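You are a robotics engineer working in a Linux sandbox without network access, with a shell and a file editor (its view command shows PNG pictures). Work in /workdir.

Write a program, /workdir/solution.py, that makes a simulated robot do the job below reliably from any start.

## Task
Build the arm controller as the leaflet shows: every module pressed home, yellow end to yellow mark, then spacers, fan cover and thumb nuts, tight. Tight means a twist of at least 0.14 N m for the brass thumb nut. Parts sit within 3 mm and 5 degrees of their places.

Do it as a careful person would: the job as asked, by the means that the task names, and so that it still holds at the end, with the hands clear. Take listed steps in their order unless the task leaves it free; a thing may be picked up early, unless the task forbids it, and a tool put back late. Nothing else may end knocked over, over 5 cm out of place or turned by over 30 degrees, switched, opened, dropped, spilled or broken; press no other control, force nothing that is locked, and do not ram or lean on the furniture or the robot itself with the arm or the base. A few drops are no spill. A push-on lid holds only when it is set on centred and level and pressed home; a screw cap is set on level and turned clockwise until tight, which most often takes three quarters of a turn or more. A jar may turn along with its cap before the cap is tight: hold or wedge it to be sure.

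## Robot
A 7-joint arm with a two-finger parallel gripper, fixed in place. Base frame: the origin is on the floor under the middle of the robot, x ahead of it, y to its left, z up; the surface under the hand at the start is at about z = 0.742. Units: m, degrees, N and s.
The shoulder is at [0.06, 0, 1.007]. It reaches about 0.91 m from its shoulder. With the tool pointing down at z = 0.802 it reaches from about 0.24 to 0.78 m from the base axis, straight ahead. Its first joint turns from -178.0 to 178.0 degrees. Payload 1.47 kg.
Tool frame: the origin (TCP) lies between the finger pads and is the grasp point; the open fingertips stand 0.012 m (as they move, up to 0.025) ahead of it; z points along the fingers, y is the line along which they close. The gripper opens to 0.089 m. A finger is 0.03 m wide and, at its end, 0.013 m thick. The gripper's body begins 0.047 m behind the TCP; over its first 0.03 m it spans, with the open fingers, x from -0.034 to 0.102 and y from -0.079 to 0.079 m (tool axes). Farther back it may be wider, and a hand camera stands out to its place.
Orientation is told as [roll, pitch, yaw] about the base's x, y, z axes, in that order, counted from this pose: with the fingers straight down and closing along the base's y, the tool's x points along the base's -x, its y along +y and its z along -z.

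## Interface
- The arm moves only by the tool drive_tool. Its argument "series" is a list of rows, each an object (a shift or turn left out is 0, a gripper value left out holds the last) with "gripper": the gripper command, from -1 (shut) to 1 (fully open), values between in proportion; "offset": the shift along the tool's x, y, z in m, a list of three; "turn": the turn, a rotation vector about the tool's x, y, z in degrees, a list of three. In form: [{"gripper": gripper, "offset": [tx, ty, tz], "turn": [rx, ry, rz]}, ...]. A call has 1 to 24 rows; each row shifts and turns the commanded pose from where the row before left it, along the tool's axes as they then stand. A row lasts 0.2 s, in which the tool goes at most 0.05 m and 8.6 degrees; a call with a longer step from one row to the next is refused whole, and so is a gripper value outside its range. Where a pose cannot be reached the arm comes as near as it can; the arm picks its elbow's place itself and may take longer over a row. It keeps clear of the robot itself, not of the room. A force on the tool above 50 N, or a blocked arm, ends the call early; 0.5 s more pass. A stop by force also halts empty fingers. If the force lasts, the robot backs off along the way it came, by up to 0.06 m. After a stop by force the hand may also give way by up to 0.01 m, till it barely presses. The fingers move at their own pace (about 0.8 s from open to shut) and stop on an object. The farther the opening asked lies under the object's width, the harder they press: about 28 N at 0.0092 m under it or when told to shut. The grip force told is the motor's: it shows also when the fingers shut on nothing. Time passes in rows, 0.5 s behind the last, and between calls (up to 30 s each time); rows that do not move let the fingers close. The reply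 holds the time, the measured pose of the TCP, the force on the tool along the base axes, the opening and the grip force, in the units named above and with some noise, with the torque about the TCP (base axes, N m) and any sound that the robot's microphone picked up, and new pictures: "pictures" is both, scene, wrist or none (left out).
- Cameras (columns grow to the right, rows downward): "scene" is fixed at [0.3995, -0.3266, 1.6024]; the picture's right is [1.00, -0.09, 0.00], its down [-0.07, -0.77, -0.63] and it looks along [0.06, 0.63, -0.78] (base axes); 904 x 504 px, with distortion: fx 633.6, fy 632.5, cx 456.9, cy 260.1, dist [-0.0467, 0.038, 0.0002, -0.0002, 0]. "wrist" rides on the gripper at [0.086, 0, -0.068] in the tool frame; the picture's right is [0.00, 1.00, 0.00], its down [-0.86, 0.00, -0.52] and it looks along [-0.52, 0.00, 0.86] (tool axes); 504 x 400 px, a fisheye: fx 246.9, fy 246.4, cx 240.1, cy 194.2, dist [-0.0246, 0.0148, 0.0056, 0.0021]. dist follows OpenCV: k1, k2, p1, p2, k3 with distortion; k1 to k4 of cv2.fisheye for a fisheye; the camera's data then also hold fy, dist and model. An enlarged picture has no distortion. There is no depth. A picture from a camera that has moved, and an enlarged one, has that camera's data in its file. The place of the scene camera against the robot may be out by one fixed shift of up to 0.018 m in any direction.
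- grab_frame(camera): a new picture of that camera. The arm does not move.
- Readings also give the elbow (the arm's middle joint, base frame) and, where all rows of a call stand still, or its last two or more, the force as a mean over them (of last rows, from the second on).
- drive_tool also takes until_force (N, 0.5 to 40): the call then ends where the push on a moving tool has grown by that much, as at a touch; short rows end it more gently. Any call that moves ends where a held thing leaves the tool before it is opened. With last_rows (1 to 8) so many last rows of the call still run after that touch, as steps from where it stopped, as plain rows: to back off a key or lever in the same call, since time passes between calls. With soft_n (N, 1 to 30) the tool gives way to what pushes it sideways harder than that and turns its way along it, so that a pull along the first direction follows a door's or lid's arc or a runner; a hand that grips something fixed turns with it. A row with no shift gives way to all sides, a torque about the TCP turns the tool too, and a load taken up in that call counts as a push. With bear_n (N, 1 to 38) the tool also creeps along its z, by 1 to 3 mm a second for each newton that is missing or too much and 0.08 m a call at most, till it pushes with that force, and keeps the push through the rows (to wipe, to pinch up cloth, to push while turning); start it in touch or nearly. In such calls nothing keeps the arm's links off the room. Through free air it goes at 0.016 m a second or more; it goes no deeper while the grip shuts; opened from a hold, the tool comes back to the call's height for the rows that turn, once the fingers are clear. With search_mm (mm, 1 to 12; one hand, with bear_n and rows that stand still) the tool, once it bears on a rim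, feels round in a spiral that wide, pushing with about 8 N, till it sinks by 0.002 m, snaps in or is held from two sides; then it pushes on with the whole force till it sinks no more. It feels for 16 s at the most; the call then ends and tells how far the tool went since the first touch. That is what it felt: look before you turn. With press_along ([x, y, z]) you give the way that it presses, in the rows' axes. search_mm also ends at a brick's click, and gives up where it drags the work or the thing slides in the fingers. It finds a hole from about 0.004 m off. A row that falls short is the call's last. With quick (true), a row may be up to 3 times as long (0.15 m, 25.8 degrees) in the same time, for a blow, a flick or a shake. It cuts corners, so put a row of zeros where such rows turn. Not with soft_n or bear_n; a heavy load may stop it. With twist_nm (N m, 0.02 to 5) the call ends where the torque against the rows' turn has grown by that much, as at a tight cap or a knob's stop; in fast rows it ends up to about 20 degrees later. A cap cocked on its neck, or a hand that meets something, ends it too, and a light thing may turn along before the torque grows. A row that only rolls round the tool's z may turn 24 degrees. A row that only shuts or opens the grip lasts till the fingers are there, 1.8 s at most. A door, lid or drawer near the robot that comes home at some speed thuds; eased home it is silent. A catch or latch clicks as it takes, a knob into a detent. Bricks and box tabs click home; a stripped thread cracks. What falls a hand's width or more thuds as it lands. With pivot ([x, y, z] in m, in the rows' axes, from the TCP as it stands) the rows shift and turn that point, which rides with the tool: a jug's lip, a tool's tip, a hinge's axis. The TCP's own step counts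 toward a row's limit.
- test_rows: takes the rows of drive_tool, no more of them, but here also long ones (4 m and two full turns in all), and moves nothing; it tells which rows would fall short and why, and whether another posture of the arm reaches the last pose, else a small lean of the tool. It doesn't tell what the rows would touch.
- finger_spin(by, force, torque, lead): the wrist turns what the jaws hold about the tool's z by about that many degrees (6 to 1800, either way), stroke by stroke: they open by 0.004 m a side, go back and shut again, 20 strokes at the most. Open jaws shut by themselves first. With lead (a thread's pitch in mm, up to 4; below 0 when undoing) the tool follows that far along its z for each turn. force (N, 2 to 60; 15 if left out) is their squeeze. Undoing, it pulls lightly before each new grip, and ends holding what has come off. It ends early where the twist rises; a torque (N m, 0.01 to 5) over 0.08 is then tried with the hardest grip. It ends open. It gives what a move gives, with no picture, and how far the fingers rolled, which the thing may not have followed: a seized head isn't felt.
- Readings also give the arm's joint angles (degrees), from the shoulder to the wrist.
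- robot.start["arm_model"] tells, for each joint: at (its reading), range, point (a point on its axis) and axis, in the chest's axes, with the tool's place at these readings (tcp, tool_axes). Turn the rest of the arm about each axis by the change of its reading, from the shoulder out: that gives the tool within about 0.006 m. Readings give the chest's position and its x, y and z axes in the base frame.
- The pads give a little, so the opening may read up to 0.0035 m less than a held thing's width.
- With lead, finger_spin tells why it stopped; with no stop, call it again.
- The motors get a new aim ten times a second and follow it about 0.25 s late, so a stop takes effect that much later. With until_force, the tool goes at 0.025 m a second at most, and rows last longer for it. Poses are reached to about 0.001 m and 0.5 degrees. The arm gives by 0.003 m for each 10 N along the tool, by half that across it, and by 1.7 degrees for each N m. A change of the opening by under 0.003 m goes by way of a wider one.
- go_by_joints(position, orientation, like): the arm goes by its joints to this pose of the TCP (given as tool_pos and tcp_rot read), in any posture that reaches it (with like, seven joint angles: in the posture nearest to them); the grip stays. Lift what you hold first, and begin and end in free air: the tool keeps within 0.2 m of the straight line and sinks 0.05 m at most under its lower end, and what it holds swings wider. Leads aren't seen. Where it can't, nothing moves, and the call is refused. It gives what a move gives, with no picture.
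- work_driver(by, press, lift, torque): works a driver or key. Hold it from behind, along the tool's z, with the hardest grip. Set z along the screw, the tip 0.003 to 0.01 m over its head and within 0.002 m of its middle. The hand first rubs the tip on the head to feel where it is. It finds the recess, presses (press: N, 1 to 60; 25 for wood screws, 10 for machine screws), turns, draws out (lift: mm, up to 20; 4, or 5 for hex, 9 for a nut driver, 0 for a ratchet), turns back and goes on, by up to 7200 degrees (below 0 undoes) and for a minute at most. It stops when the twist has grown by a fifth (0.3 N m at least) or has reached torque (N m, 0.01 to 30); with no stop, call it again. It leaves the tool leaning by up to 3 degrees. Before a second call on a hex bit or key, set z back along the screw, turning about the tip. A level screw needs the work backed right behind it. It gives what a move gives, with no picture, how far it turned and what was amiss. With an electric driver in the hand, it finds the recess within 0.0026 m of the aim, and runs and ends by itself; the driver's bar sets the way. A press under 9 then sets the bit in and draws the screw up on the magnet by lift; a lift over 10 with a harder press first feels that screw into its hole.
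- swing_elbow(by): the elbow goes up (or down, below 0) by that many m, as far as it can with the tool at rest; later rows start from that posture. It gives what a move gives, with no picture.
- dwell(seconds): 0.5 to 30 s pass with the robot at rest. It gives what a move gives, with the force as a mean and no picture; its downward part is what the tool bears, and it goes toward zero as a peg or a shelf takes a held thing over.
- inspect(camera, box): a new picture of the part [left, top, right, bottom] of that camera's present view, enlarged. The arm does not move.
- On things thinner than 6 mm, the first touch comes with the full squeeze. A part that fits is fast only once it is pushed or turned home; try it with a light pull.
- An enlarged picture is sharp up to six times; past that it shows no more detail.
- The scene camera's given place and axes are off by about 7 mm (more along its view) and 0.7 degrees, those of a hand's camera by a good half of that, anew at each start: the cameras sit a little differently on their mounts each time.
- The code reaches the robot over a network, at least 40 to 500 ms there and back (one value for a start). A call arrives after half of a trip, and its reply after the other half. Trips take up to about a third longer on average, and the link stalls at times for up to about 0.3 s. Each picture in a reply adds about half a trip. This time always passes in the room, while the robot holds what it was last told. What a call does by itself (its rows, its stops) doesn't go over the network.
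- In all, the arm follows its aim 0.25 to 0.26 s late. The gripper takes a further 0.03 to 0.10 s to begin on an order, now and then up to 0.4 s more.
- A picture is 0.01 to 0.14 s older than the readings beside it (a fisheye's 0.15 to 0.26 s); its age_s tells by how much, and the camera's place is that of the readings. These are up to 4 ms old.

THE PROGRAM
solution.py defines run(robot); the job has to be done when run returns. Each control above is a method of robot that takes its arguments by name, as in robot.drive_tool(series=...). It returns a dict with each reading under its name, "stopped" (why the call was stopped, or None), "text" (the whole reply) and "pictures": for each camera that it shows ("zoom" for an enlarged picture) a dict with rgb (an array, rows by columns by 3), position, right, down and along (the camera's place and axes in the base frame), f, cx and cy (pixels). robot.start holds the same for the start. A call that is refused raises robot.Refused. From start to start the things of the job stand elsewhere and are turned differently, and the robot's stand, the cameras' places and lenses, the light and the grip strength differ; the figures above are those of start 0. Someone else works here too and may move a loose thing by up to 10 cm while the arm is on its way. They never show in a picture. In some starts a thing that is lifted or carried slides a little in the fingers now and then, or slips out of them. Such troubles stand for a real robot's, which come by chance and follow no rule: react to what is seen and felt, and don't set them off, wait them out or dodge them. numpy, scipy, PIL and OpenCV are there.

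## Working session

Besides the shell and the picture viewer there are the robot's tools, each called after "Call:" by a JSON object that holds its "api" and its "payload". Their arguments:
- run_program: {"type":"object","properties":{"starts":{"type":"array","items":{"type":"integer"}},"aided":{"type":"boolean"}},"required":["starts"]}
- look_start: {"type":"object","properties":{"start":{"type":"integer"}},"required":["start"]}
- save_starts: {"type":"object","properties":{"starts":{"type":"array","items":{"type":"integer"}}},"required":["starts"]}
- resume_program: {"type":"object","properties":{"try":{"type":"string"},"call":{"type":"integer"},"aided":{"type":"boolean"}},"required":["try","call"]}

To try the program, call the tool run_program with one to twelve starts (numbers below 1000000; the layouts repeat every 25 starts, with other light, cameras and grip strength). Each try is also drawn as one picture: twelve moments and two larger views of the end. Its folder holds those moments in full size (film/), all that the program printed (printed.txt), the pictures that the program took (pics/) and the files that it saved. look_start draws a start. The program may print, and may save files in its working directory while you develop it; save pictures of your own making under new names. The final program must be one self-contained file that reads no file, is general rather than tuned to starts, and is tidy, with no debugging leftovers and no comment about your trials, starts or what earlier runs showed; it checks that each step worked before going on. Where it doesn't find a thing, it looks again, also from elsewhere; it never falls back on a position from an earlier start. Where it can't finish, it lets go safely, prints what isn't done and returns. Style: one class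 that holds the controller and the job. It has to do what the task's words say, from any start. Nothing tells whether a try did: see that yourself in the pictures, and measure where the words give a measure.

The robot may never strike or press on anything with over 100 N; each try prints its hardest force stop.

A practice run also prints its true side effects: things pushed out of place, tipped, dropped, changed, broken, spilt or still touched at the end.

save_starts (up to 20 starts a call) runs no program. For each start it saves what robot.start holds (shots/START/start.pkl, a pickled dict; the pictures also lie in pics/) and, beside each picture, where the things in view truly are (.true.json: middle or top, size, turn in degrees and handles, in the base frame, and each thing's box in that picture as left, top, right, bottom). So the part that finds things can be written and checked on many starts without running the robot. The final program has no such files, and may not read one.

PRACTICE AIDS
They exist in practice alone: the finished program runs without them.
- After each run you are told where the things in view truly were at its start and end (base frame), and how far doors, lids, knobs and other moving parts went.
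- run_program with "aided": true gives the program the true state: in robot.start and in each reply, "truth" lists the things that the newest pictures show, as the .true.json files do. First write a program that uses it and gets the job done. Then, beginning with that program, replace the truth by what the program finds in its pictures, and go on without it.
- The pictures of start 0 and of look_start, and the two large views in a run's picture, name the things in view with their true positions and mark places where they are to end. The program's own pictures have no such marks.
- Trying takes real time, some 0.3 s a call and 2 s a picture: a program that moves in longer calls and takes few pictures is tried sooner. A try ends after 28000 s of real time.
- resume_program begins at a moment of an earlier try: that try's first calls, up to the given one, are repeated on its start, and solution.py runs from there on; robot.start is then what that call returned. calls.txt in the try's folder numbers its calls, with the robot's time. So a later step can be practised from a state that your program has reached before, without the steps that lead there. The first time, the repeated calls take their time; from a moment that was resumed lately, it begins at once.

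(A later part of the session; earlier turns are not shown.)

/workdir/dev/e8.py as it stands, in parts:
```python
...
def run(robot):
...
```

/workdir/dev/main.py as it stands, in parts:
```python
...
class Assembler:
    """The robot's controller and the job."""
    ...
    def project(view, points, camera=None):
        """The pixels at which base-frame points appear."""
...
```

Call:
{"api": "run_program", "payload": {"starts": [0,2,3,4,5,6,7,8], "aided": true}}

```text
start 0: the program ran to its end; ended at 126 s after 97 calls; force stops 0; side effects: none; picture: runs/011_start0/film.png
truly, at the start (base frame, m): white cover spacer middle [0.571, 0.302, 0.758], turned 101.0 degrees; white cover spacer middle [0.388, 0.527, 0.758], turned 164.0 degrees; white cover spacer middle [0.619, 0.315, 0.758], turned -155.0 degrees; white cover spacer middle [0.431, 0.666, 0.758], turned -51.0 degrees; clear fan cover middle [0.286, 0.375, 0.753], turned 44.0 degrees; red driver module middle [0.661, 0.272, 0.753], turned 0.0 degrees; purple driver module middle [0.594, 0.147, 0.753], turned -98.0 degrees; purple driver module middle [0.615, 0.045, 0.753], turned -176.0 degrees; red driver module middle [0.797, 0.216, 0.753], turned 71.0 degrees; blue processor stick middle [0.368, 0.201, 0.749], turned -57.0 degrees; black radio module middle [0.689, 0.01, 0.749], turned 8.0 degrees; teal power module middle [0.718, 0.186, 0.752], turned -141.0 degrees; orange relay middle [0.313, 0.263, 0.753], turned -139.0 degrees; orange relay middle [0.672, 0.09, 0.753], turned -127.0 degrees; green terminal plug middle [0.479, 0.407, 0.752], turned 36.0 degrees; green terminal plug middle [0.484, 0.053, 0.752], turned -63.0 degrees
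truly, at the end (base frame, m): white cover spacer middle [0.571, 0.302, 0.758], turned 101.0 degrees; white cover spacer middle [0.388, 0.527, 0.758], turned 164.0 degrees; white cover spacer middle [0.619, 0.315, 0.758], turned -155.0 degrees; white cover spacer middle [0.431, 0.666, 0.758], turned -51.0 degrees; clear fan cover middle [0.286, 0.375, 0.753], turned 44.0 degrees; red driver module middle [0.661, 0.272, 0.753], turned 0.0 degrees; purple driver module middle [0.594, 0.147, 0.753], turned -98.0 degrees; purple driver module middle [0.615, 0.045, 0.753], turned -176.0 degrees; red driver module middle [0.797, 0.216, 0.753], turned 71.0 degrees; blue processor stick middle [0.368, 0.201, 0.749], turned -57.0 degrees; black radio module middle [0.689, 0.01, 0.749], turned 8.0 degrees; teal power module middle [0.718, 0.186, 0.752], turned -141.0 degrees; orange relay middle [0.313, 0.263, 0.753], turned -139.0 degrees; orange relay middle [0.672, 0.09, 0.753], turned -127.0 degrees; green terminal plug middle [0.479, 0.407, 0.752], turned 36.0 degrees; green terminal plug middle [0.484, 0.053, 0.752], turned -63.0 degrees

start 2: the program ran to its end; ended at 123 s after 91 calls; force stops 0; side effects: none; picture: runs/011_start2/film.png
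truly, at the start (base frame, m): white cover spacer middle [0.538, -0.027, 0.758], turned 38.0 degrees; white cover spacer middle [0.383, 0.064, 0.758], turned 22.0 degrees; white cover spacer middle [0.328, -0.087, 0.758], turned 117.0 degrees; white cover spacer middle [0.519, 0.231, 0.758], turned -180.0 degrees; clear fan cover middle [0.374, 0.167, 0.753], turned 4.0 degrees; red driver module middle [0.396, -0.275, 0.753], turned -107.0 degrees; purple driver module middle [0.608, -0.304, 0.753], turned -164.0 degrees; purple driver module middle [0.546, -0.26, 0.753], turned 70.0 degrees; red driver module middle [0.387, -0.358, 0.753], turned -111.0 degrees; blue processor stick middle [0.5, -0.359, 0.749], turned 23.0 degrees; black radio module middle [0.315, -0.201, 0.749], turned 88.0 degrees; teal power module middle [0.268, -0.123, 0.752], turned 146.0 degrees; orange relay middle [0.427, -0.228, 0.753], turned 27.0 degrees; orange relay middle [0.304, -0.278, 0.753], turned 38.0 degrees; green terminal plug middle [0.276, -0.37, 0.752], turned 141.0 degrees; green terminal plug middle [0.31, 0.011, 0.752], turned 95.0 degrees
truly, at the end (base frame, m): white cover spacer middle [0.538, -0.027, 0.758], turned 38.0 degrees; white cover spacer middle [0.383, 0.064, 0.758], turned 22.0 degrees; white cover spacer middle [0.328, -0.087, 0.758], turned 117.0 degrees; white cover spacer middle [0.519, 0.231, 0.758], turned -180.0 degrees; clear fan cover middle [0.374, 0.167, 0.753], turned 4.0 degrees; purple driver module middle [0.608, -0.304, 0.753], turned -164.0 degrees; purple driver module middle [0.546, -0.26, 0.753], turned 70.0 degrees; blue processor stick middle [0.5, -0.359, 0.749], turned 23.0 degrees; black radio module middle [0.315,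 -0.201, 0.749], turned 88.0 degrees; teal power module middle [0.268, -0.123, 0.752], turned 146.0 degrees; orange relay middle [0.427, -0.228, 0.753], turned 27.0 degrees; orange relay middle [0.38, -0.233, 0.753], turned 33.0 degrees; green terminal plug middle [0.31, 0.011, 0.752], turned 95.0 degrees; brass thumb nut middle [0.55, -0.1, 0.748], turned 164.0 degrees; brass thumb nut middle [0.303, -0.043, 0.748], turned 96.0 degrees; brass thumb nut middle [0.505, -0.215, 0.748], turned -56.0 degrees

start 3: the program ran to its end; ended at 115 s after 100 calls; force stops 0; side effects: none; picture: runs/011_start3/film.png
truly, at the start (base frame, m): white cover spacer middle [0.427, 0.515, 0.758], turned -87.0 degrees; white cover spacer middle [0.52, 0.396, 0.758], turned -70.0 degrees; white cover spacer middle [0.325, 0.345, 0.758], turned -179.0 degrees; white cover spacer middle [0.445, 0.454, 0.758], turned 81.0 degrees; clear fan cover middle [0.257, 0.452, 0.753], turned 34.0 degrees; red driver module middle [0.649, 0.198, 0.753], turned -160.0 degrees; purple driver module middle [0.61, 0.234, 0.753], turned 165.0 degrees; purple driver module middle [0.581, 0.109, 0.753], turned -59.0 degrees; red driver module middle [0.755, 0.247, 0.753], turned 63.0 degrees; blue processor stick middle [0.724, 0.13, 0.749], turned -116.0 degrees; black radio module middle [0.525, 0.188, 0.749], turned 63.0 degrees; teal power module middle [0.376, 0.171, 0.752], turned -172.0 degrees; orange relay middle [0.622, 0.314, 0.753], turned -21.0 degrees; orange relay middle [0.706, 0.193, 0.753], turned 118.0 degrees; green terminal plug middle [0.439, 0.147, 0.752], turned -124.0 degrees; green terminal plug middle [0.301, 0.266, 0.752], turned 112.0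 degrees
truly, at the end (base frame, m): white cover spacer middle [0.427, 0.515, 0.758], turned -87.0 degrees; white cover spacer middle [0.52, 0.396, 0.758], turned -70.0 degrees; white cover spacer middle [0.325, 0.345, 0.758], turned -179.0 degrees; white cover spacer middle [0.445, 0.454, 0.758], turned 81.0 degrees; clear fan cover middle [0.257, 0.452, 0.753], turned 34.0 degrees; red driver module middle [0.649, 0.198, 0.753], turned -160.0 degrees; purple driver module middle [0.61, 0.234, 0.753], turned 165.0 degrees; purple driver module middle [0.581, 0.109, 0.753], turned -59.0 degrees; red driver module middle [0.755, 0.247, 0.753], turned 63.0 degrees; blue processor stick middle [0.724, 0.13, 0.749], turned -116.0 degrees; black radio module middle [0.525, 0.188, 0.749], turned 63.0 degrees; teal power module middle [0.376, 0.171, 0.752], turned -172.0 degrees; orange relay middle [0.622, 0.314, 0.753], turned -21.0 degrees; orange relay middle [0.706, 0.193, 0.753], turned 118.0 degrees; green terminal plug middle [0.439, 0.147, 0.752], turned -124.0 degrees; green terminal plug middle [0.301, 0.266, 0.752], turned 112.0 degrees

start 4: the program ran to its end; ended at 132 s after 98 calls; force stops 0; side effects: none; picture: runs/011_start4/film.png
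truly, at the start (base frame, m): white cover spacer middle [0.404, 0.595, 0.758], turned 112.0 degrees; white cover spacer middle [0.505, 0.686, 0.758], turned -169.0 degrees; white cover spacer middle [0.484, 0.392, 0.758], turned 100.0 degrees; white cover spacer middle [0.377, 0.192, 0.758], turned 42.0 degrees; clear fan cover middle [0.234, 0.454, 0.753], turned 40.0 degrees; red driver module middle [0.747, 0.228, 0.753], turned -174.0 degrees; purple driver module middle [0.514, 0.031, 0.753], turned 173.0 degrees; purple driver module middle [0.616, 0.143, 0.753], turned -14.0 degrees; red driver module middle [0.563, 0.358, 0.753], turned -116.0 degrees; blue processor stick middle [0.501, 0.128, 0.749], turned -130.0 degrees; black radio module middle [0.468, 0.077, 0.749], turned -142.0 degrees; teal power module middle [0.816, 0.273, 0.752], turned -23.0 degrees; orange relay middle [0.578, 0.318, 0.753], turned 64.0 degrees; orange relay middle [0.457, 0.133, 0.753], turned -139.0 degrees; green terminal plug middle [0.32, 0.246, 0.752], turned -159.0 degrees; green terminal plug middle [0.628, 0.086, 0.752], turned -100.0 degrees
truly, at the end (base frame, m): white cover spacer middle [0.404, 0.595, 0.758], turned 112.0 degrees; white cover spacer middle [0.484, 0.392, 0.758], turned 100.0 degrees; white cover spacer middle [0.377, 0.192, 0.758], turned 42.0 degrees; clear fan cover middle [0.234, 0.454, 0.753], turned 40.0 degrees; red driver module middle [0.747, 0.228, 0.753], turned -174.0 degrees; purple driver module middle [0.514, 0.031, 0.753], turned 173.0 degrees; purple driver module middle [0.616, 0.143, 0.753], turned -14.0 degrees; red driver module middle [0.563, 0.358, 0.753], turned -116.0 degrees; blue processor stick middle [0.501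, 0.128, 0.749], turned -130.0 degrees; black radio module middle [0.468, 0.077, 0.749], turned -142.0 degrees; teal power module middle [0.816, 0.273, 0.752], turned -23.0 degrees; orange relay middle [0.578, 0.318, 0.753], turned 64.0 degrees; orange relay middle [0.457, 0.133, 0.753], turned -139.0 degrees; green terminal plug middle [0.32, 0.246, 0.752], turned -159.0 degrees; green terminal plug middle [0.628, 0.086, 0.752], turned -100.0 degrees; brass thumb nut middle [0.38, 0.567, 0.748], turned 45.0 degrees

start 5: the program ran to its end; ended at 139 s after 94 calls; force stops 0; side effects: none; picture: runs/011_start5/film.png
truly, at the start (base frame, m): white cover spacer middle [0.468, 0.363, 0.758], turned -162.0 degrees; white cover spacer middle [0.339, 0.504, 0.758], turned -15.0 degrees; white cover spacer middle [0.392, 0.622, 0.758], turned -94.0 degrees; white cover spacer middle [0.521, 0.106, 0.758], turned 104.0 degrees; clear fan cover middle [0.223, 0.412, 0.753], turned 60.0 degrees; red driver module middle [0.707, 0.182, 0.753], turned -39.0 degrees; purple driver module middle [0.522, 0.285, 0.753], turned 176.0 degrees; purple driver module middle [0.638, 0.149, 0.753], turned 100.0 degrees; red driver module middle [0.646, 0.236, 0.753], turned 108.0 degrees; blue processor stick middle [0.582, 0.112, 0.749], turned 135.0 degrees; black radio module middle [0.494, 0.163, 0.749], turned -129.0 degrees; teal power module middle [0.363, 0.168, 0.752], turned -81.0 degrees; orange relay middle [0.552, 0.077, 0.753], turned 10.0 degrees; orange relay middle [0.52, 0.032, 0.753], turned -57.0 degrees; green terminal plug middle [0.477, 0.015, 0.752], turned 133.0 degrees; green terminal plug middle [0.249, 0.225, 0.752], turned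 19.0 degrees
truly, at the end (base frame, m): white cover spacer middle [0.468, 0.363, 0.758], turned -162.0 degrees; white cover spacer middle [0.339, 0.504, 0.758], turned -15.0 degrees; white cover spacer middle [0.392, 0.622, 0.758], turned -94.0 degrees; white cover spacer middle [0.521, 0.106, 0.758], turned 104.0 degrees; clear fan cover middle [0.223, 0.412, 0.753], turned 60.0 degrees; purple driver module middle [0.522, 0.285, 0.753], turned 176.0 degrees; purple driver module middle [0.638, 0.149, 0.753], turned 100.0 degrees; blue processor stick middle [0.582, 0.112, 0.749], turned 135.0 degrees; black radio module middle [0.494, 0.163, 0.749], turned -129.0 degrees; teal power module middle [0.363, 0.168, 0.752], turned -81.0 degrees; orange relay middle [0.552, 0.077, 0.753], turned 10.0 degrees; orange relay middle [0.52, 0.032, 0.753], turned -57.0 degrees; green terminal plug middle [0.477, 0.015, 0.752], turned 133.0 degrees; green terminal plug middle [0.249, 0.225, 0.752], turned 19.0 degrees; brass thumb nut middle [0.459, 0.069, 0.748], turned 76.0 degrees; brass thumb nut middle [0.507, 0.347, 0.748], turned 144.0 degrees

start 6: the program ran to its end; ended at 126 s after 92 calls; force stops 0; side effects: none; picture: runs/011_start6/film.png
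truly, at the start (base frame, m): white cover spacer middle [0.253, 0.655, 0.758], turned 104.0 degrees; white cover spacer middle [0.228, 0.465, 0.758], turned -65.0 degrees; white cover spacer middle [0.425, 0.401, 0.758], turned 154.0 degrees; white cover spacer middle [0.248, 0.747, 0.758], turned -135.0 degrees; clear fan cover middle [0.096, 0.521, 0.753], turned -128.0 degrees; red driver module middle [0.49, 0.115, 0.753], turned -101.0 degrees; purple driver module middle [0.469, 0.205, 0.753], turned -34.0 degrees; purple driver module middle [0.705, 0.376, 0.753], turned -164.0 degrees; red driver module middle [0.469, 0.387, 0.753], turned 16.0 degrees; blue processor stick middle [0.344, 0.443, 0.749], turned 120.0 degrees; black radio module middle [0.435, 0.171, 0.749], turned -101.0 degrees; teal power module middle [0.275, 0.227, 0.752], turned 98.0 degrees; orange relay middle [0.54, 0.192, 0.753], turned 73.0 degrees; orange relay middle [0.374, 0.206, 0.753], turned -171.0 degrees; green terminal plug middle [0.172, 0.308, 0.752], turned -179.0 degrees; green terminal plug middle [0.143, 0.353, 0.752], turned 61.0 degrees
truly, at the end (base frame, m): white cover spacer middle [0.253, 0.655, 0.758], turned 104.0 degrees; white cover spacer middle [0.228, 0.465, 0.758], turned -65.0 degrees; white cover spacer middle [0.248, 0.747, 0.758], turned -135.0 degrees; clear fan cover middle [0.096, 0.521, 0.753], turned -128.0 degrees; blue processor stick middle [0.344, 0.443, 0.749], turned 120.0 degrees; teal power module middle [0.275, 0.227, 0.752], turned 98.0 degrees; orange relay middle [0.54, 0.192, 0.753], turned 73.0 degrees; orange relay middle [0.374, 0.206, 0.753], turned -171.0 degrees; green terminal plug middle [0.172, 0.308, 0.752],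 turned -179.0 degrees; green terminal plug middle [0.143, 0.353, 0.752], turned 61.0 degrees; brass thumb nut middle [0.226, 0.612, 0.748], turned 53.0 degrees; brass thumb nut middle [0.272, 0.569, 0.748], turned -150.0 degrees; brass thumb nut middle [0.535, 0.262, 0.748], turned 64.0 degrees; blue rig plug middle [0.044, 0.652, 0.748], turned -45.0 degrees; blue rig lead middle [-0.046, 0.61, 0.745]; blue rig plug middle [-0.004, 0.7, 0.748], turned -45.0 degrees

start 7: the program ran to its end; ended at 134 s after 101 calls; force stops 0; side effects: none; picture: runs/011_start7/film.png
truly, at the start (base frame, m): white cover spacer middle [0.415, 0.646, 0.758], turned -135.0 degrees; white cover spacer middle [0.489, 0.487, 0.758], turned -71.0 degrees; white cover spacer middle [0.439, 0.625, 0.758], turned -71.0 degrees; white cover spacer middle [0.367, 0.672, 0.758], turned 62.0 degrees; clear fan cover middle [0.281, 0.492, 0.753], turned -151.0 degrees; red driver module middle [0.417, 0.263, 0.753], turned -52.0 degrees; purple driver module middle [0.61, 0.105, 0.753], turned -100.0 degrees; purple driver module middle [0.584, 0.154, 0.753], turned -19.0 degrees; red driver module middle [0.57, 0.064, 0.753], turned -93.0 degrees; blue processor stick middle [0.593, 0.214, 0.749], turned 158.0 degrees; black radio module middle [0.355, 0.245, 0.749], turned 25.0 degrees; teal power module middle [0.625, 0.248, 0.752], turned 128.0 degrees; orange relay middle [0.773, 0.254, 0.753], turned 133.0 degrees; orange relay middle [0.543, 0.133, 0.753], turned -166.0 degrees; green terminal plug middle [0.525, 0.17, 0.752], turned -51.0 degrees; green terminal plug middle [0.582, 0.382, 0.752], turned 177.0 degrees
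truly, at the end (base frame, m): white cover spacer middle [0.415, 0.646, 0.758], turned -135.0 degrees; white cover spacer middle [0.489, 0.487, 0.758], turned -71.0 degrees; white cover spacer middle [0.439, 0.625, 0.758], turned -71.0 degrees; white cover spacer middle [0.367, 0.672, 0.758], turned 62.0 degrees; clear fan cover middle [0.281, 0.492, 0.753], turned -151.0 degrees; red driver module middle [0.417, 0.263, 0.753], turned -52.0 degrees; purple driver module middle [0.61, 0.105, 0.753], turned -100.0 degrees; purple driver module middle [0.584, 0.154, 0.753], turned -19.0 degrees; red driver module middle [0.57, 0.064, 0.753], turned -93.0 degrees; blue processor stick middle [0.593, 0.214, 0.749], turned 158.0 degrees; black radio module middle [0.355, 0.245, 0.749], turned 25.0 degrees; teal power module middle [0.625, 0.248, 0.752], turned 128.0 degrees; orange relay middle [0.773, 0.254, 0.753], turned 133.0 degrees; orange relay middle [0.543, 0.133, 0.753], turned -166.0 degrees; green terminal plug middle [0.525, 0.17, 0.752], turned -51.0 degrees; green terminal plug middle [0.582, 0.382, 0.752], turned 177.0 degrees

start 8: the program ran to its end; ended at 106 s after 94 calls; force stops 0; side effects: none; picture: runs/011_start8/film.png
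truly, at the start (base frame, m): white cover spacer middle [0.432, 0.62, 0.758], turned -139.0 degrees; white cover spacer middle [0.322, 0.572, 0.758], turned -69.0 degrees; white cover spacer middle [0.378, 0.391, 0.758], turned -109.0 degrees; white cover spacer middle [0.567, 0.217, 0.758], turned -124.0 degrees; clear fan cover middle [0.249, 0.422, 0.753], turned 49.0 degrees; red driver module middle [0.529, 0.369, 0.753], turned -85.0 degrees; purple driver module middle [0.68, 0.129, 0.753], turned 95.0 degrees; purple driver module middle [0.415, 0.157, 0.753], turned -59.0 degrees; red driver module middle [0.594, 0.049, 0.753], turned -72.0 degrees; blue processor stick middle [0.595, 0.176, 0.749], turned 152.0 degrees; black radio module middle [0.384, 0.204, 0.749], turned -11.0 degrees; teal power module middle [0.804, 0.238, 0.752], turned -101.0 degrees; orange relay middle [0.555, 0.099, 0.753], turned 20.0 degrees; orange relay middle [0.439, 0.109, 0.753], turned -143.0 degrees; green terminal plug middle [0.542, 0.14, 0.752], turned -162.0 degrees; green terminal plug middle [0.752, 0.151, 0.752], turned -157.0 degrees
truly, at the end (base frame, m): white cover spacer middle [0.432, 0.62, 0.758], turned -139.0 degrees; white cover spacer middle [0.322, 0.572, 0.758], turned -69.0 degrees; white cover spacer middle [0.378, 0.391, 0.758], turned -109.0 degrees; white cover spacer middle [0.567, 0.217, 0.758], turned -124.0 degrees; clear fan cover middle [0.249, 0.422, 0.753], turned 49.0 degrees; red driver module middle [0.529, 0.369, 0.753], turned -85.0 degrees; purple driver module middle [0.68, 0.129, 0.753], turned 95.0 degrees; purple driver module middle [0.415, 0.157, 0.753], turned -59.0 degrees; red driver module middle [0.594, 0.049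, 0.753], turned -72.0 degrees; blue processor stick middle [0.595, 0.176, 0.749], turned 152.0 degrees; black radio module middle [0.353, 0.185, 0.749], turned -13.0 degrees; teal power module middle [0.804, 0.238, 0.752], turned -101.0 degrees; orange relay middle [0.555, 0.099, 0.753], turned 20.0 degrees; orange relay middle [0.439, 0.109, 0.753], turned -143.0 degrees; green terminal plug middle [0.542, 0.14, 0.752], turned -162.0 degrees; green terminal plug middle [0.752, 0.151, 0.752], turned -157.0 degrees
```

```bash
cd /workdir; head -30 tmp/load.txt | awk 'NR%3==0'; for d in runs/011_*; do echo $d; grep '#' $d/trace.txt | cut -c1-150; done; head -30 runs/011_start0/trace.txt | cut -c1-170
cat > dev/data.py <<'EOF'
import sys; sys.path.insert(0,'/workdir/dev')
import pickle,glob,cv2,numpy as np
from types import SimpleNamespace as Record
np.set_printoptions(precision=2,suppress=True,linewidth=170)
def load(run):
    D=pickle.load(open(f'{run}/views.pkl','rb')); D['views']=[Record(**dict(v,rgb=cv2.imdecode(v['rgb'],1))) for v in D['views']]; D['start']=int(run.split('start')[1]); return D
def sheet(ims,cols,name='/workdir/tmp/m.png',size=None):
    if size: ims=[cv2.resize(i,None,fx=size/max(i.shape[:2]),fy=size/max(i.shape[:2]),interpolation=cv2.INTER_AREA) for i in ims]
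    h=max(i.shape[0] for i in ims); w=max(i.shape[1] for i in ims); out=np.zeros((-(-len(ims)//cols)*h,cols*w,3),np.uint8)
    for k,i in enumerate(ims): out[k//cols*h:k//cols*h+i.shape[0],k%cols*w:k%cols*w+i.shape[1]]=i
    cv2.imwrite(name,out[...,::-1])
EOF
python3 - <<'EOF'
import sys; sys.path.insert(0,'/workdir/dev')
from data import *
D=load('runs/011_start4'); sheet([v.rgb for v in D['views'] if v.tag!='hover'],5,size=400)
EOF
```

```text
11:27:06 492 12 0.28 0.06 0.02 1/141 1920
11:27:36 749 24 0.25 0.07 0.02 2/161 1977
11:28:06 767 24 0.15 0.06 0.02 2/162 1999
11:28:36 790 24 0.09 0.06 0.02 2/162 2020
11:29:06 799 24 0.11 0.07 0.02 2/161 2041
11:29:36 810 24 0.15 0.07 0.02 1/161 2062
11:30:06 658 15 0.09 0.07 0.02 1/149 2083
11:30:36 509 9 0.05 0.06 0.02 2/139 2150
11:31:06 287 0 0.10 0.07 0.02 2/122 2198
runs/011_start0
# no view hover
# no view hover
# real 184 cpu 1
runs/011_start2
# no view hover
# no view hover
# no view hover
# real 178 cpu 2
runs/011_start3
# no view hover
# no view hover
# real 176 cpu 1
runs/011_start4
# no view hover
# no view hover
# real 196 cpu 1
runs/011_start5
# no view hover
# no view hover
# no view hover
# real 196 cpu 2
runs/011_start6
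# no view hover
# no view hover
# no view hover
# real 193 cpu 2
runs/011_start7
# no view hover
# real 201 cpu 1
runs/011_start8
# no view hover
# no view hover
# real 176 cpu 1
1 go_by_joints  t2.7 [435.9, 221.3, 1034.6] [-0.1, 24.9, -149.6] gap 88.8
2 dwell  t3.9 [435.8, 221.4, 1034.6] [0.0, 24.9, -149.5] gap 88.8
3 grab_frame 
4 inspect box=[139, 66, 341, 268]
5 go_by_joints  t7.2 [474.3, 252.4, 835.3] [-0.1, 0.0, 134.8] gap 88.8
6 dwell  t8.3 [474.4, 252.4, 835.7] [-0.1, 0.0, 134.9] gap 88.8
7 inspect box=[150, 90, 330, 270]
8 go_by_joints  t13.1 [484.7, 241.0, 835.3] [0.0, 0.0, -45.3] gap 88.8
9 dwell  t14.4 [484.8, 241.0, 835.3] [0.0, 0.0, -45.4] gap 88.8
10 inspect box=[149, 90, 330, 270]
11 go_by_joints  t18.2 [437.9, 204.7, 810.9] [0.0, 40.1, -135.3] gap 88.8
12 dwell  t19.4 [438.0, 205.0, 810.9] [0.0, 40.0, -135.2] gap 88.8
13 inspect box=[149, 90, 329, 271]
14 go_by_joints  t23.3 [465.7, 232.4, 936.1] [-0.1, 0.0, -135.1] gap 88.8
15 dwell  t24.5 [465.4, 232.9, 936.2] [0.0, 0.0, -135.0] gap 88.8
16 inspect box=[133, 18, 346, 232]
17 go_by_joints  t27.2 [435.3, 601.4, 1000.6] [0.0, 9.9, -121.9] gap 88.8
18 dwell  t28.4 [435.0, 601.3, 1001.1] [-0.1, 10.0, -121.9] gap 88.8
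19 inspect box=[148, 19, 333, 204]
20 grab_frame 
21 go_by_joints  t31.2 [327.7, 453.9, 1000.8] [0.0, 10.3, -120.8] gap 88.8
22 dwell  t32.5 [328.0, 454.2, 1000.9] [0.0, 10.2, -120.8] gap 88.8
23 inspect box=[147, 19, 332, 205]
24 go_by_joints  t34.4 [205.8, 324.2, 1000.0] [-0.1, 10.3, -114.5] gap 88.8
25 dwell  t35.6 [206.8, 324.2, 1001.0] [0.1, 9.9, -114.5] gap 88.8
26 inspect box=[146, 19, 331, 204]
27 go_by_joints  t37.5 [311.7, 212.7, 1000.6] [0.0, 10.0, -139.6] gap 88.8
28 dwell  t38.8 [311.0, 213.4, 1000.6] [0.0, 10.0, -139.6] gap 88.8
29 inspect box=[147, 19, 333, 204]
30 go_by_joints  t40.7 [439.6, 339.7, 1000.3] [0.0, 9.9, -138.1] gap 88.8
```

View /workdir/tmp/m.png

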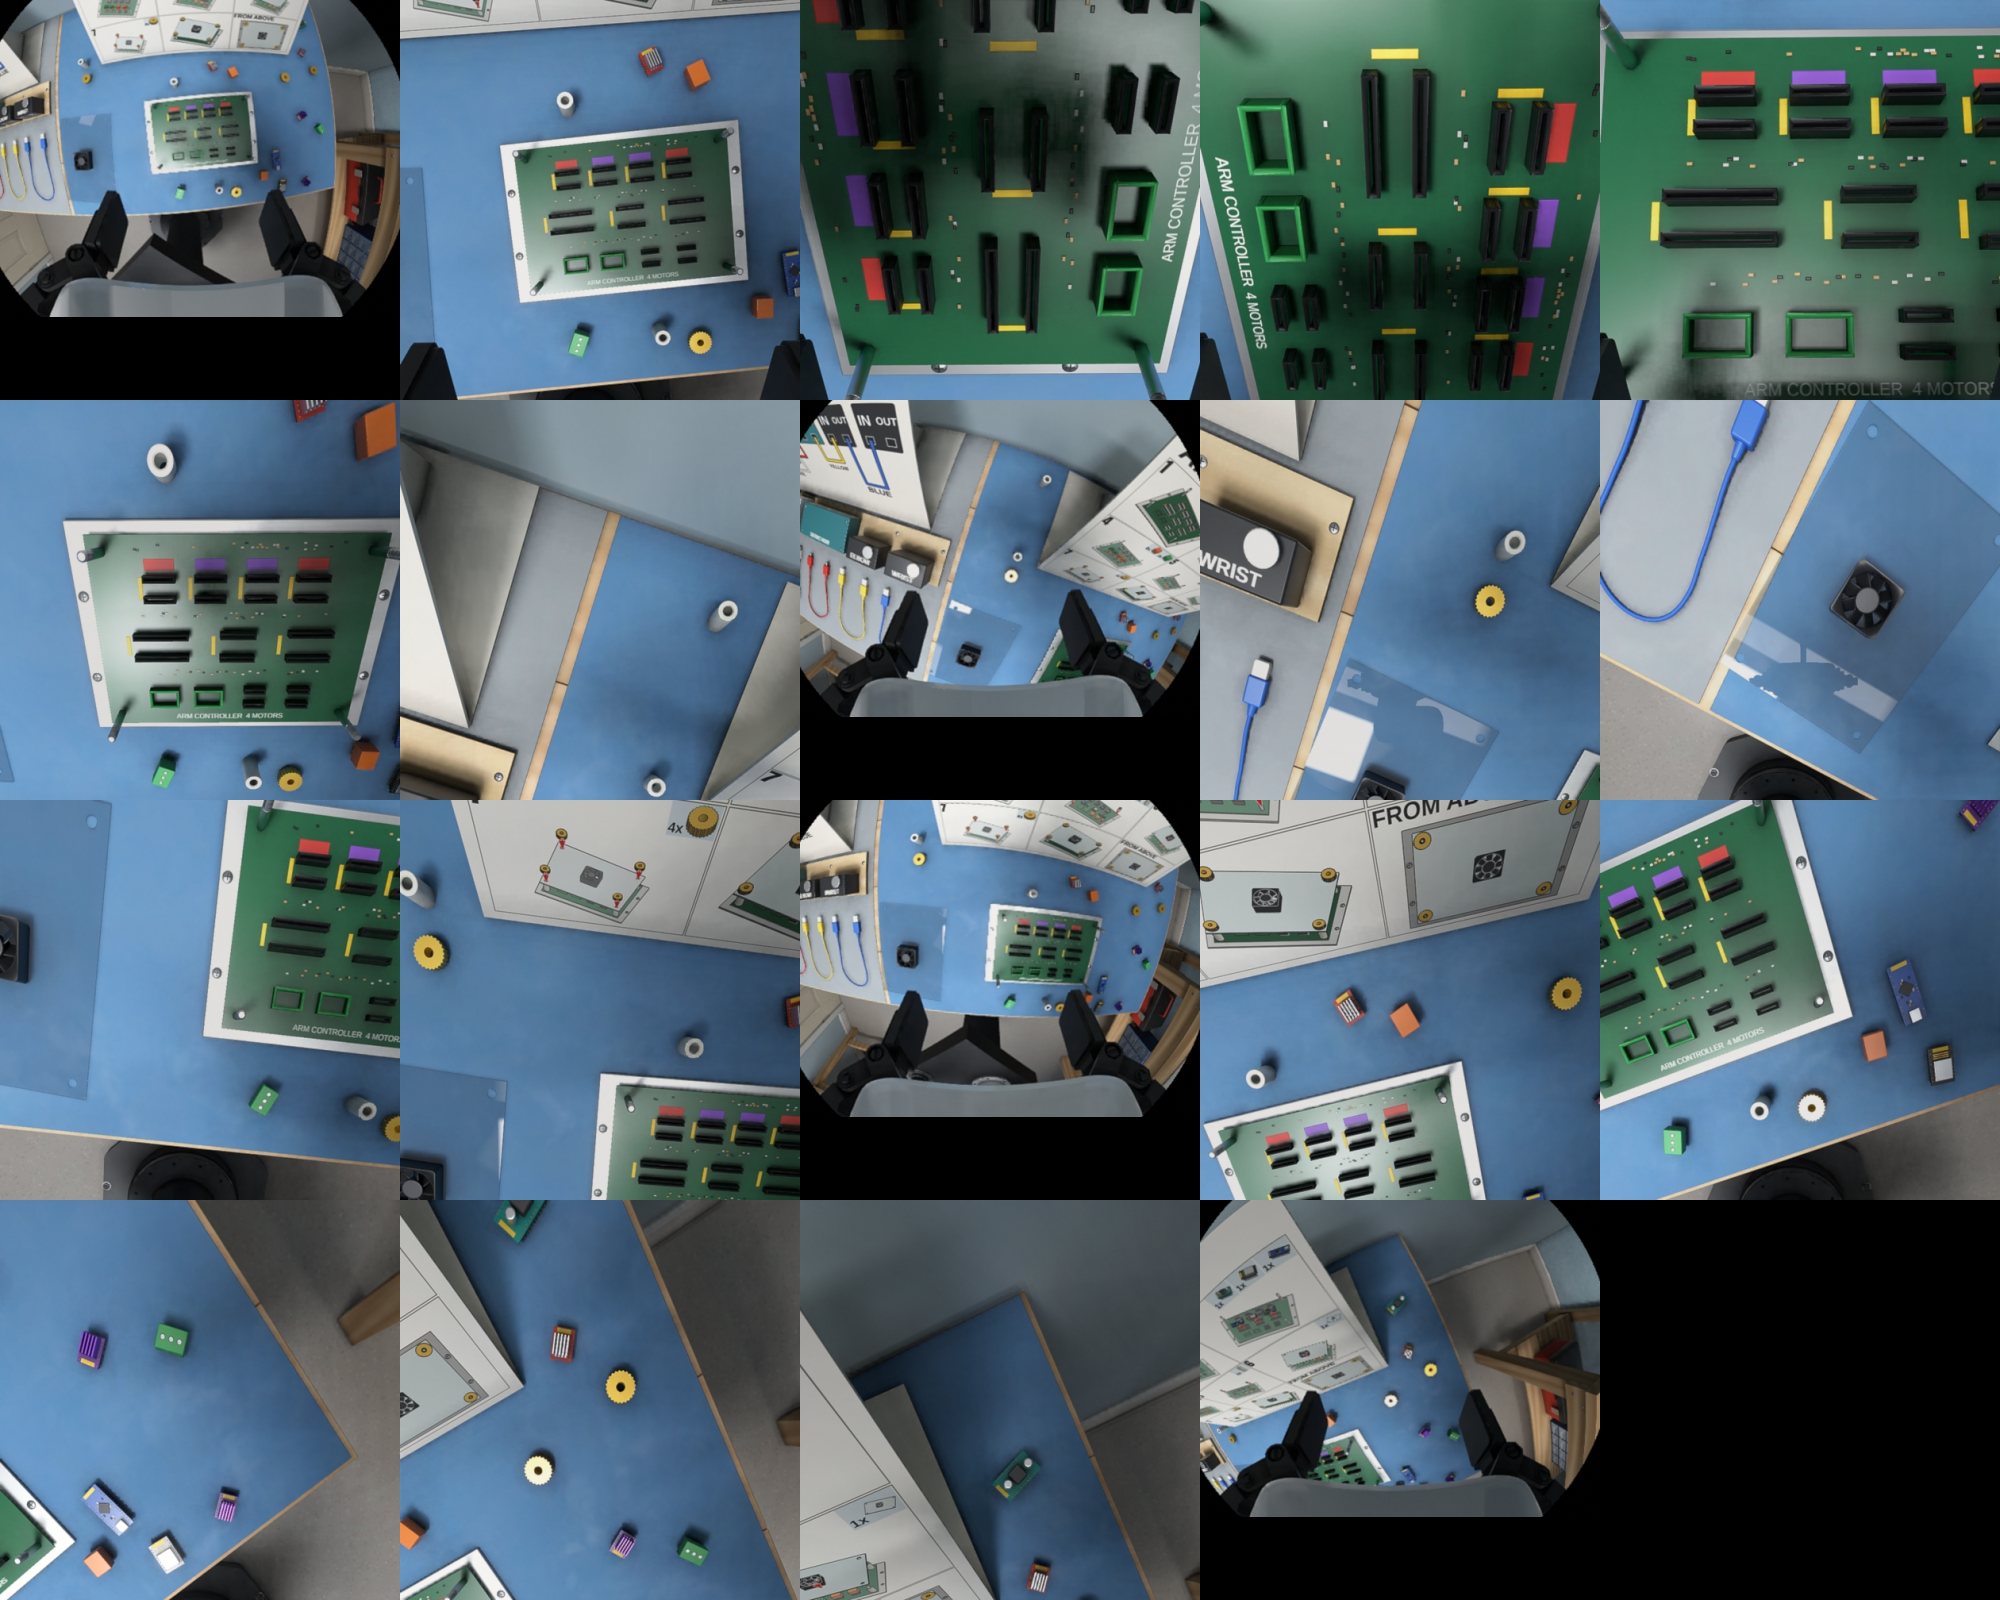

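Call:
{"api": "run_program", "payload": {"starts": [26,9,10,11,12], "aided": true}}

```text
start 26: the program ran to its end; ended at 137 s after 104 calls; force stops 0; side effects: none; picture: runs/012_start26/film.png
truly, at the start (base frame, m): white cover spacer middle [0.366, 0.202, 0.758], turned -129.0 degrees; white cover spacer middle [0.311, 0.595, 0.758], turned -64.0 degrees; white cover spacer middle [0.266, 0.281, 0.758], turned 71.0 degrees; white cover spacer middle [0.224, 0.54, 0.758], turned -11.0 degrees; clear fan cover middle [0.271, 0.426, 0.753], turned 45.0 degrees; red driver module middle [0.334, 0.22, 0.753], turned -54.0 degrees; purple driver module middle [0.73, 0.145, 0.753], turned 133.0 degrees; purple driver module middle [0.663, 0.08, 0.753], turned -160.0 degrees; red driver module middle [0.473, 0.099, 0.753], turned 104.0 degrees; blue processor stick middle [0.699, 0.22, 0.749], turned -65.0 degrees; black radio module middle [0.627, 0.175, 0.749], turned 19.0 degrees; teal power module middle [0.562, 0.205, 0.752], turned 127.0 degrees; orange relay middle [0.525, 0.021, 0.753], turned 42.0 degrees; orange relay middle [0.608, 0.304, 0.753], turned 22.0 degrees; green terminal plug middle [0.605, 0.232, 0.752], turned 177.0 degrees; brass thumb nut middle [0.417, 0.142, 0.748], turned 13.0 degrees
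truly, at the end (base frame, m): white cover spacer middle [0.366, 0.202, 0.758], turned -129.0 degrees; white cover spacer middle [0.311, 0.595, 0.758], turned -64.0 degrees; white cover spacer middle [0.266, 0.281, 0.758], turned 71.0 degrees; white cover spacer middle [0.224, 0.54, 0.758], turned -11.0 degrees; clear fan cover middle [0.271, 0.426, 0.753], turned 45.0 degrees; red driver module middle [0.334, 0.22, 0.753], turned -54.0 degrees; purple driver module middle [0.73, 0.145, 0.753], turned 133.0 degrees; red driver module middle [0.473, 0.099, 0.753], turned 104.0 degrees; blue processor stick middle [0.699, 0.22, 0.749], turned -65.0 degrees; orange relay middle [0.525, 0.021, 0.753], turned 42.0 degrees; orange relay middle [0.608, 0.304, 0.753], turned 22.0 degrees; brass thumb nut middle [0.417, 0.142, 0.748], turned 13.0 degrees; brass thumb nut middle [0.506, 0.398, 0.748], turned -67.0 degrees; brass thumb nut middle [0.506, 0.065, 0.748], turned 174.0 degrees; blue rig plug middle [0.185, 0.582, 0.748], turned -45.0 degrees; blue rig lead middle [0.096, 0.54, 0.745]

start 9: the program ran to its end; ended at 115 s after 100 calls; force stops 0; side effects: none; picture: runs/012_start9/film.png
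truly, at the start (base frame, m): white cover spacer middle [0.483, 0.502, 0.758], turned 87.0 degrees; white cover spacer middle [0.346, 0.389, 0.758], turned 156.0 degrees; white cover spacer middle [0.494, 0.67, 0.758], turned -136.0 degrees; white cover spacer middle [0.43, 0.499, 0.758], turned 10.0 degrees; clear fan cover middle [0.299, 0.508, 0.753], turned 44.0 degrees; red driver module middle [0.616, 0.355, 0.753], turned -151.0 degrees; purple driver module middle [0.677, 0.302, 0.753], turned -5.0 degrees; purple driver module middle [0.605, 0.216, 0.753], turned 74.0 degrees; red driver module middle [0.517, 0.101, 0.753], turned -61.0 degrees; blue processor stick middle [0.719, 0.156, 0.749], turned 156.0 degrees; black radio module middle [0.555, 0.151, 0.749], turned -66.0 degrees; teal power module middle [0.575, 0.047, 0.752], turned -44.0 degrees; orange relay middle [0.417, 0.432, 0.753], turned 124.0 degrees; orange relay middle [0.364, 0.22, 0.753], turned -116.0 degrees; green terminal plug middle [0.478, 0.203, 0.752], turned 83.0 degrees; green terminal plug middle [0.625, 0.078, 0.752], turned -82.0 degrees
truly, at the end (base frame, m): white cover spacer middle [0.483, 0.502, 0.758], turned 87.0 degrees; white cover spacer middle [0.346, 0.389, 0.758], turned 156.0 degrees; white cover spacer middle [0.494, 0.67, 0.758], turned -136.0 degrees; white cover spacer middle [0.43, 0.499, 0.758], turned 10.0 degrees; clear fan cover middle [0.299, 0.508, 0.753], turned 44.0 degrees; red driver module middle [0.517, 0.101, 0.753], turned -61.0 degrees; black radio module middle [0.555, 0.151, 0.749], turned -66.0 degrees; teal power module middle [0.575, 0.047, 0.752], turned -44.0 degrees; orange relay middle [0.417, 0.432, 0.753], turned 124.0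 degrees; orange relay middle [0.364, 0.22, 0.753], turned -116.0 degrees; green terminal plug middle [0.478, 0.203, 0.752], turned 83.0 degrees; brass thumb nut middle [0.563, 0.403, 0.748], turned 98.0 degrees; brass thumb nut middle [0.402, 0.244, 0.748], turned 105.0 degrees; brass thumb nut middle [0.35, 0.323, 0.748], turned 155.0 degrees; blue rig plug middle [0.221, 0.617, 0.748], turned -45.0 degrees; blue rig lead middle [0.131, 0.575, 0.745]

start 10: the program ran to its end; ended at 169 s after 101 calls; force stops 0; side effects: none; picture: runs/012_start10/film.png
truly, at the start (base frame, m): white cover spacer middle [0.282, 0.675, 0.758], turned -46.0 degrees; white cover spacer middle [0.446, 0.405, 0.758], turned -176.0 degrees; white cover spacer middle [0.256, 0.724, 0.758], turned -27.0 degrees; white cover spacer middle [0.344, 0.719, 0.758], turned -117.0 degrees; clear fan cover middle [0.245, 0.525, 0.753], turned 38.0 degrees; red driver module middle [0.534, 0.388, 0.753], turned -79.0 degrees; purple driver module middle [0.502, 0.287, 0.753], turned -93.0 degrees; purple driver module middle [0.53, 0.068, 0.753], turned 91.0 degrees; red driver module middle [0.433, 0.186, 0.753], turned -16.0 degrees; blue processor stick middle [0.298, 0.274, 0.749], turned 46.0 degrees; black radio module middle [0.244, 0.321, 0.749], turned 162.0 degrees; teal power module middle [0.532, 0.226, 0.752], turned -6.0 degrees; orange relay middle [0.562, 0.289, 0.753], turned -119.0 degrees; orange relay middle [0.406, 0.15, 0.753], turned -170.0 degrees; green terminal plug middle [0.507, 0.16, 0.752], turned 131.0 degrees; green terminal plug middle [0.465, 0.207, 0.752], turned 47.0 degrees
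truly, at the end (base frame, m): white cover spacer middle [0.282, 0.675, 0.758], turned -46.0 degrees; white cover spacer middle [0.446, 0.405, 0.758], turned -176.0 degrees; white cover spacer middle [0.256, 0.724, 0.758], turned -27.0 degrees; white cover spacer middle [0.344, 0.719, 0.758], turned -117.0 degrees; clear fan cover middle [0.245, 0.525, 0.753], turned 38.0 degrees; red driver module middle [0.534, 0.388, 0.753], turned -79.0 degrees; purple driver module middle [0.502, 0.287, 0.753], turned -93.0 degrees; purple driver module middle [0.53, 0.068, 0.753], turned 91.0 degrees; red driver module middle [0.376, 0.184, 0.753], turned -25.0 degrees; blue processor stick middle [0.298, 0.274, 0.749], turned 46.0 degrees; black radio module middle [0.244, 0.321, 0.749], turned 162.0 degrees; teal power module middle [0.532, 0.226, 0.752], turned -6.0 degrees; orange relay middle [0.562, 0.289, 0.753], turned -119.0 degrees; orange relay middle [0.406, 0.15, 0.753], turned -170.0 degrees; green terminal plug middle [0.507, 0.16, 0.752], turned 131.0 degrees; green terminal plug middle [0.465, 0.207, 0.752], turned 47.0 degrees

start 11: the program ran to its end; ended at 111 s after 103 calls; force stops 0; side effects: none; picture: runs/012_start11/film.png
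truly, at the start (base frame, m): white cover spacer middle [0.422, 0.53, 0.758], turned -171.0 degrees; white cover spacer middle [0.438, 0.59, 0.758], turned 102.0 degrees; white cover spacer middle [0.16, 0.574, 0.749], turned -135.0 degrees; white cover spacer middle [0.331, 0.647, 0.758], turned -99.0 degrees; clear fan cover middle [0.265, 0.504, 0.753], turned 47.0 degrees; red driver module middle [0.664, 0.208, 0.753], turned 42.0 degrees; purple driver module middle [0.523, 0.159, 0.753], turned 123.0 degrees; purple driver module middle [0.617, 0.117, 0.753], turned 39.0 degrees; red driver module middle [0.612, 0.33, 0.753], turned 43.0 degrees; blue processor stick middle [0.37, 0.281, 0.749], turned -88.0 degrees; black radio module middle [0.551, 0.117, 0.749], turned 117.0 degrees; teal power module middle [0.549, 0.196, 0.752], turned 160.0 degrees; orange relay middle [0.445, 0.198, 0.753], turned -83.0 degrees; orange relay middle [0.587, 0.163, 0.753], turned -84.0 degrees; green terminal plug middle [0.536, 0.422, 0.752], turned -23.0 degrees; green terminal plug middle [0.677, 0.268, 0.752], turned -8.0 degrees
truly, at the end (base frame, m): white cover spacer middle [0.422, 0.53, 0.758], turned -171.0 degrees; white cover spacer middle [0.438, 0.59, 0.758], turned 102.0 degrees; white cover spacer middle [0.16, 0.574, 0.749], turned -135.0 degrees; white cover spacer middle [0.331, 0.647, 0.758], turned -99.0 degrees; clear fan cover middle [0.265, 0.504, 0.753], turned 47.0 degrees; red driver module middle [0.664, 0.208, 0.753], turned 42.0 degrees; purple driver module middle [0.523, 0.159, 0.753], turned 123.0 degrees; purple driver module middle [0.617, 0.117, 0.753], turned 39.0 degrees; red driver module middle [0.612, 0.33, 0.753], turned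 43.0 degrees; blue processor stick middle [0.37, 0.281, 0.749], turned -88.0 degrees; black radio module middle [0.551, 0.117, 0.749], turned 117.0 degrees; teal power module middle [0.549, 0.196, 0.752], turned 160.0 degrees; orange relay middle [0.445, 0.198, 0.753], turned -83.0 degrees; orange relay middle [0.587, 0.163, 0.753], turned -84.0 degrees; green terminal plug middle [0.536, 0.422, 0.752], turned -23.0 degrees; green terminal plug middle [0.677, 0.268, 0.752], turned -8.0 degrees

start 12: the program ran to its end; ended at 107 s after 98 calls; force stops 0; side effects: none; picture: runs/012_start12/film.png
truly, at the start (base frame, m): white cover spacer middle [0.486, 0.494, 0.758], turned -88.0 degrees; white cover spacer middle [0.432, 0.481, 0.758], turned -162.0 degrees; white cover spacer middle [0.45, 0.534, 0.758], turned 101.0 degrees; white cover spacer middle [0.387, 0.577, 0.758], turned -127.0 degrees; clear fan cover middle [0.259, 0.497, 0.753], turned -129.0 degrees; red driver module middle [0.683, 0.209, 0.753], turned 74.0 degrees; purple driver module middle [0.755, 0.244, 0.753], turned 65.0 degrees; purple driver module middle [0.465, 0.121, 0.753], turned -26.0 degrees; red driver module middle [0.602, 0.031, 0.753], turned -169.0 degrees; blue processor stick middle [0.589, 0.191, 0.749], turned 8.0 degrees; black radio module middle [0.674, 0.148, 0.749], turned 171.0 degrees; teal power module middle [0.585, 0.123, 0.752], turned -48.0 degrees; orange relay middle [0.754, 0.156, 0.753], turned 115.0 degrees; orange relay middle [0.678, 0.319, 0.753], turned -29.0 degrees; green terminal plug middle [0.585, 0.423, 0.752], turned -124.0 degrees; green terminal plug middle [0.863, 0.306, 0.752], turned 150.0 degrees
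truly, at the end (base frame, m): white cover spacer middle [0.486, 0.494, 0.758], turned -88.0 degrees; white cover spacer middle [0.432, 0.481, 0.758], turned -162.0 degrees; white cover spacer middle [0.45, 0.534, 0.758], turned 101.0 degrees; white cover spacer middle [0.387, 0.577, 0.758], turned -127.0 degrees; clear fan cover middle [0.259, 0.497, 0.753], turned -129.0 degrees; red driver module middle [0.683, 0.209, 0.753], turned 74.0 degrees; purple driver module middle [0.755, 0.244, 0.753], turned 65.0 degrees; purple driver module middle [0.465, 0.121, 0.753], turned -26.0 degrees; red driver module middle [0.602, 0.031, 0.753], turned -169.0 degrees; blue processor stick middle [0.589, 0.191, 0.749], turned 8.0 degrees; black radio module middle [0.674, 0.148, 0.749], turned 171.0 degrees; teal power module middle [0.585, 0.123, 0.752], turned -48.0 degrees; orange relay middle [0.754, 0.156, 0.753], turned 115.0 degrees; orange relay middle [0.678, 0.319, 0.753], turned -29.0 degrees; green terminal plug middle [0.585, 0.423, 0.752], turned -124.0 degrees; green terminal plug middle [0.863, 0.306, 0.752], turned 150.0 degrees
```

```bash
cd /workdir; python3 - <<'EOF'
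import sys; sys.path.insert(0,'/workdir/dev')
from data import *
from main import *
rows={}
for r in sorted(glob.glob('runs/01[12]_*')):
    D=load(r); seen=set()
    for v in D['views']:
        if v.tag=='hover' and v.name not in seen:
            seen.add(v.name); c=Assembler.project(v,v.at); k=2 if 'cover' in v.name and 'clear' in v.name else 1
            rows.setdefault(v.name,[]).append(cv2.resize(cv2.getRectSubPix(v.rgb,(200*k,200*k),tuple(c)),(152,152),interpolation=cv2.INTER_AREA))
ims=[]
for n in sorted(rows): ims+=(rows[n]+[np.zeros((152,152,3),np.uint8)]*13)[:13]
sheet(ims,13)
EOF
```

```text
(no output)
```

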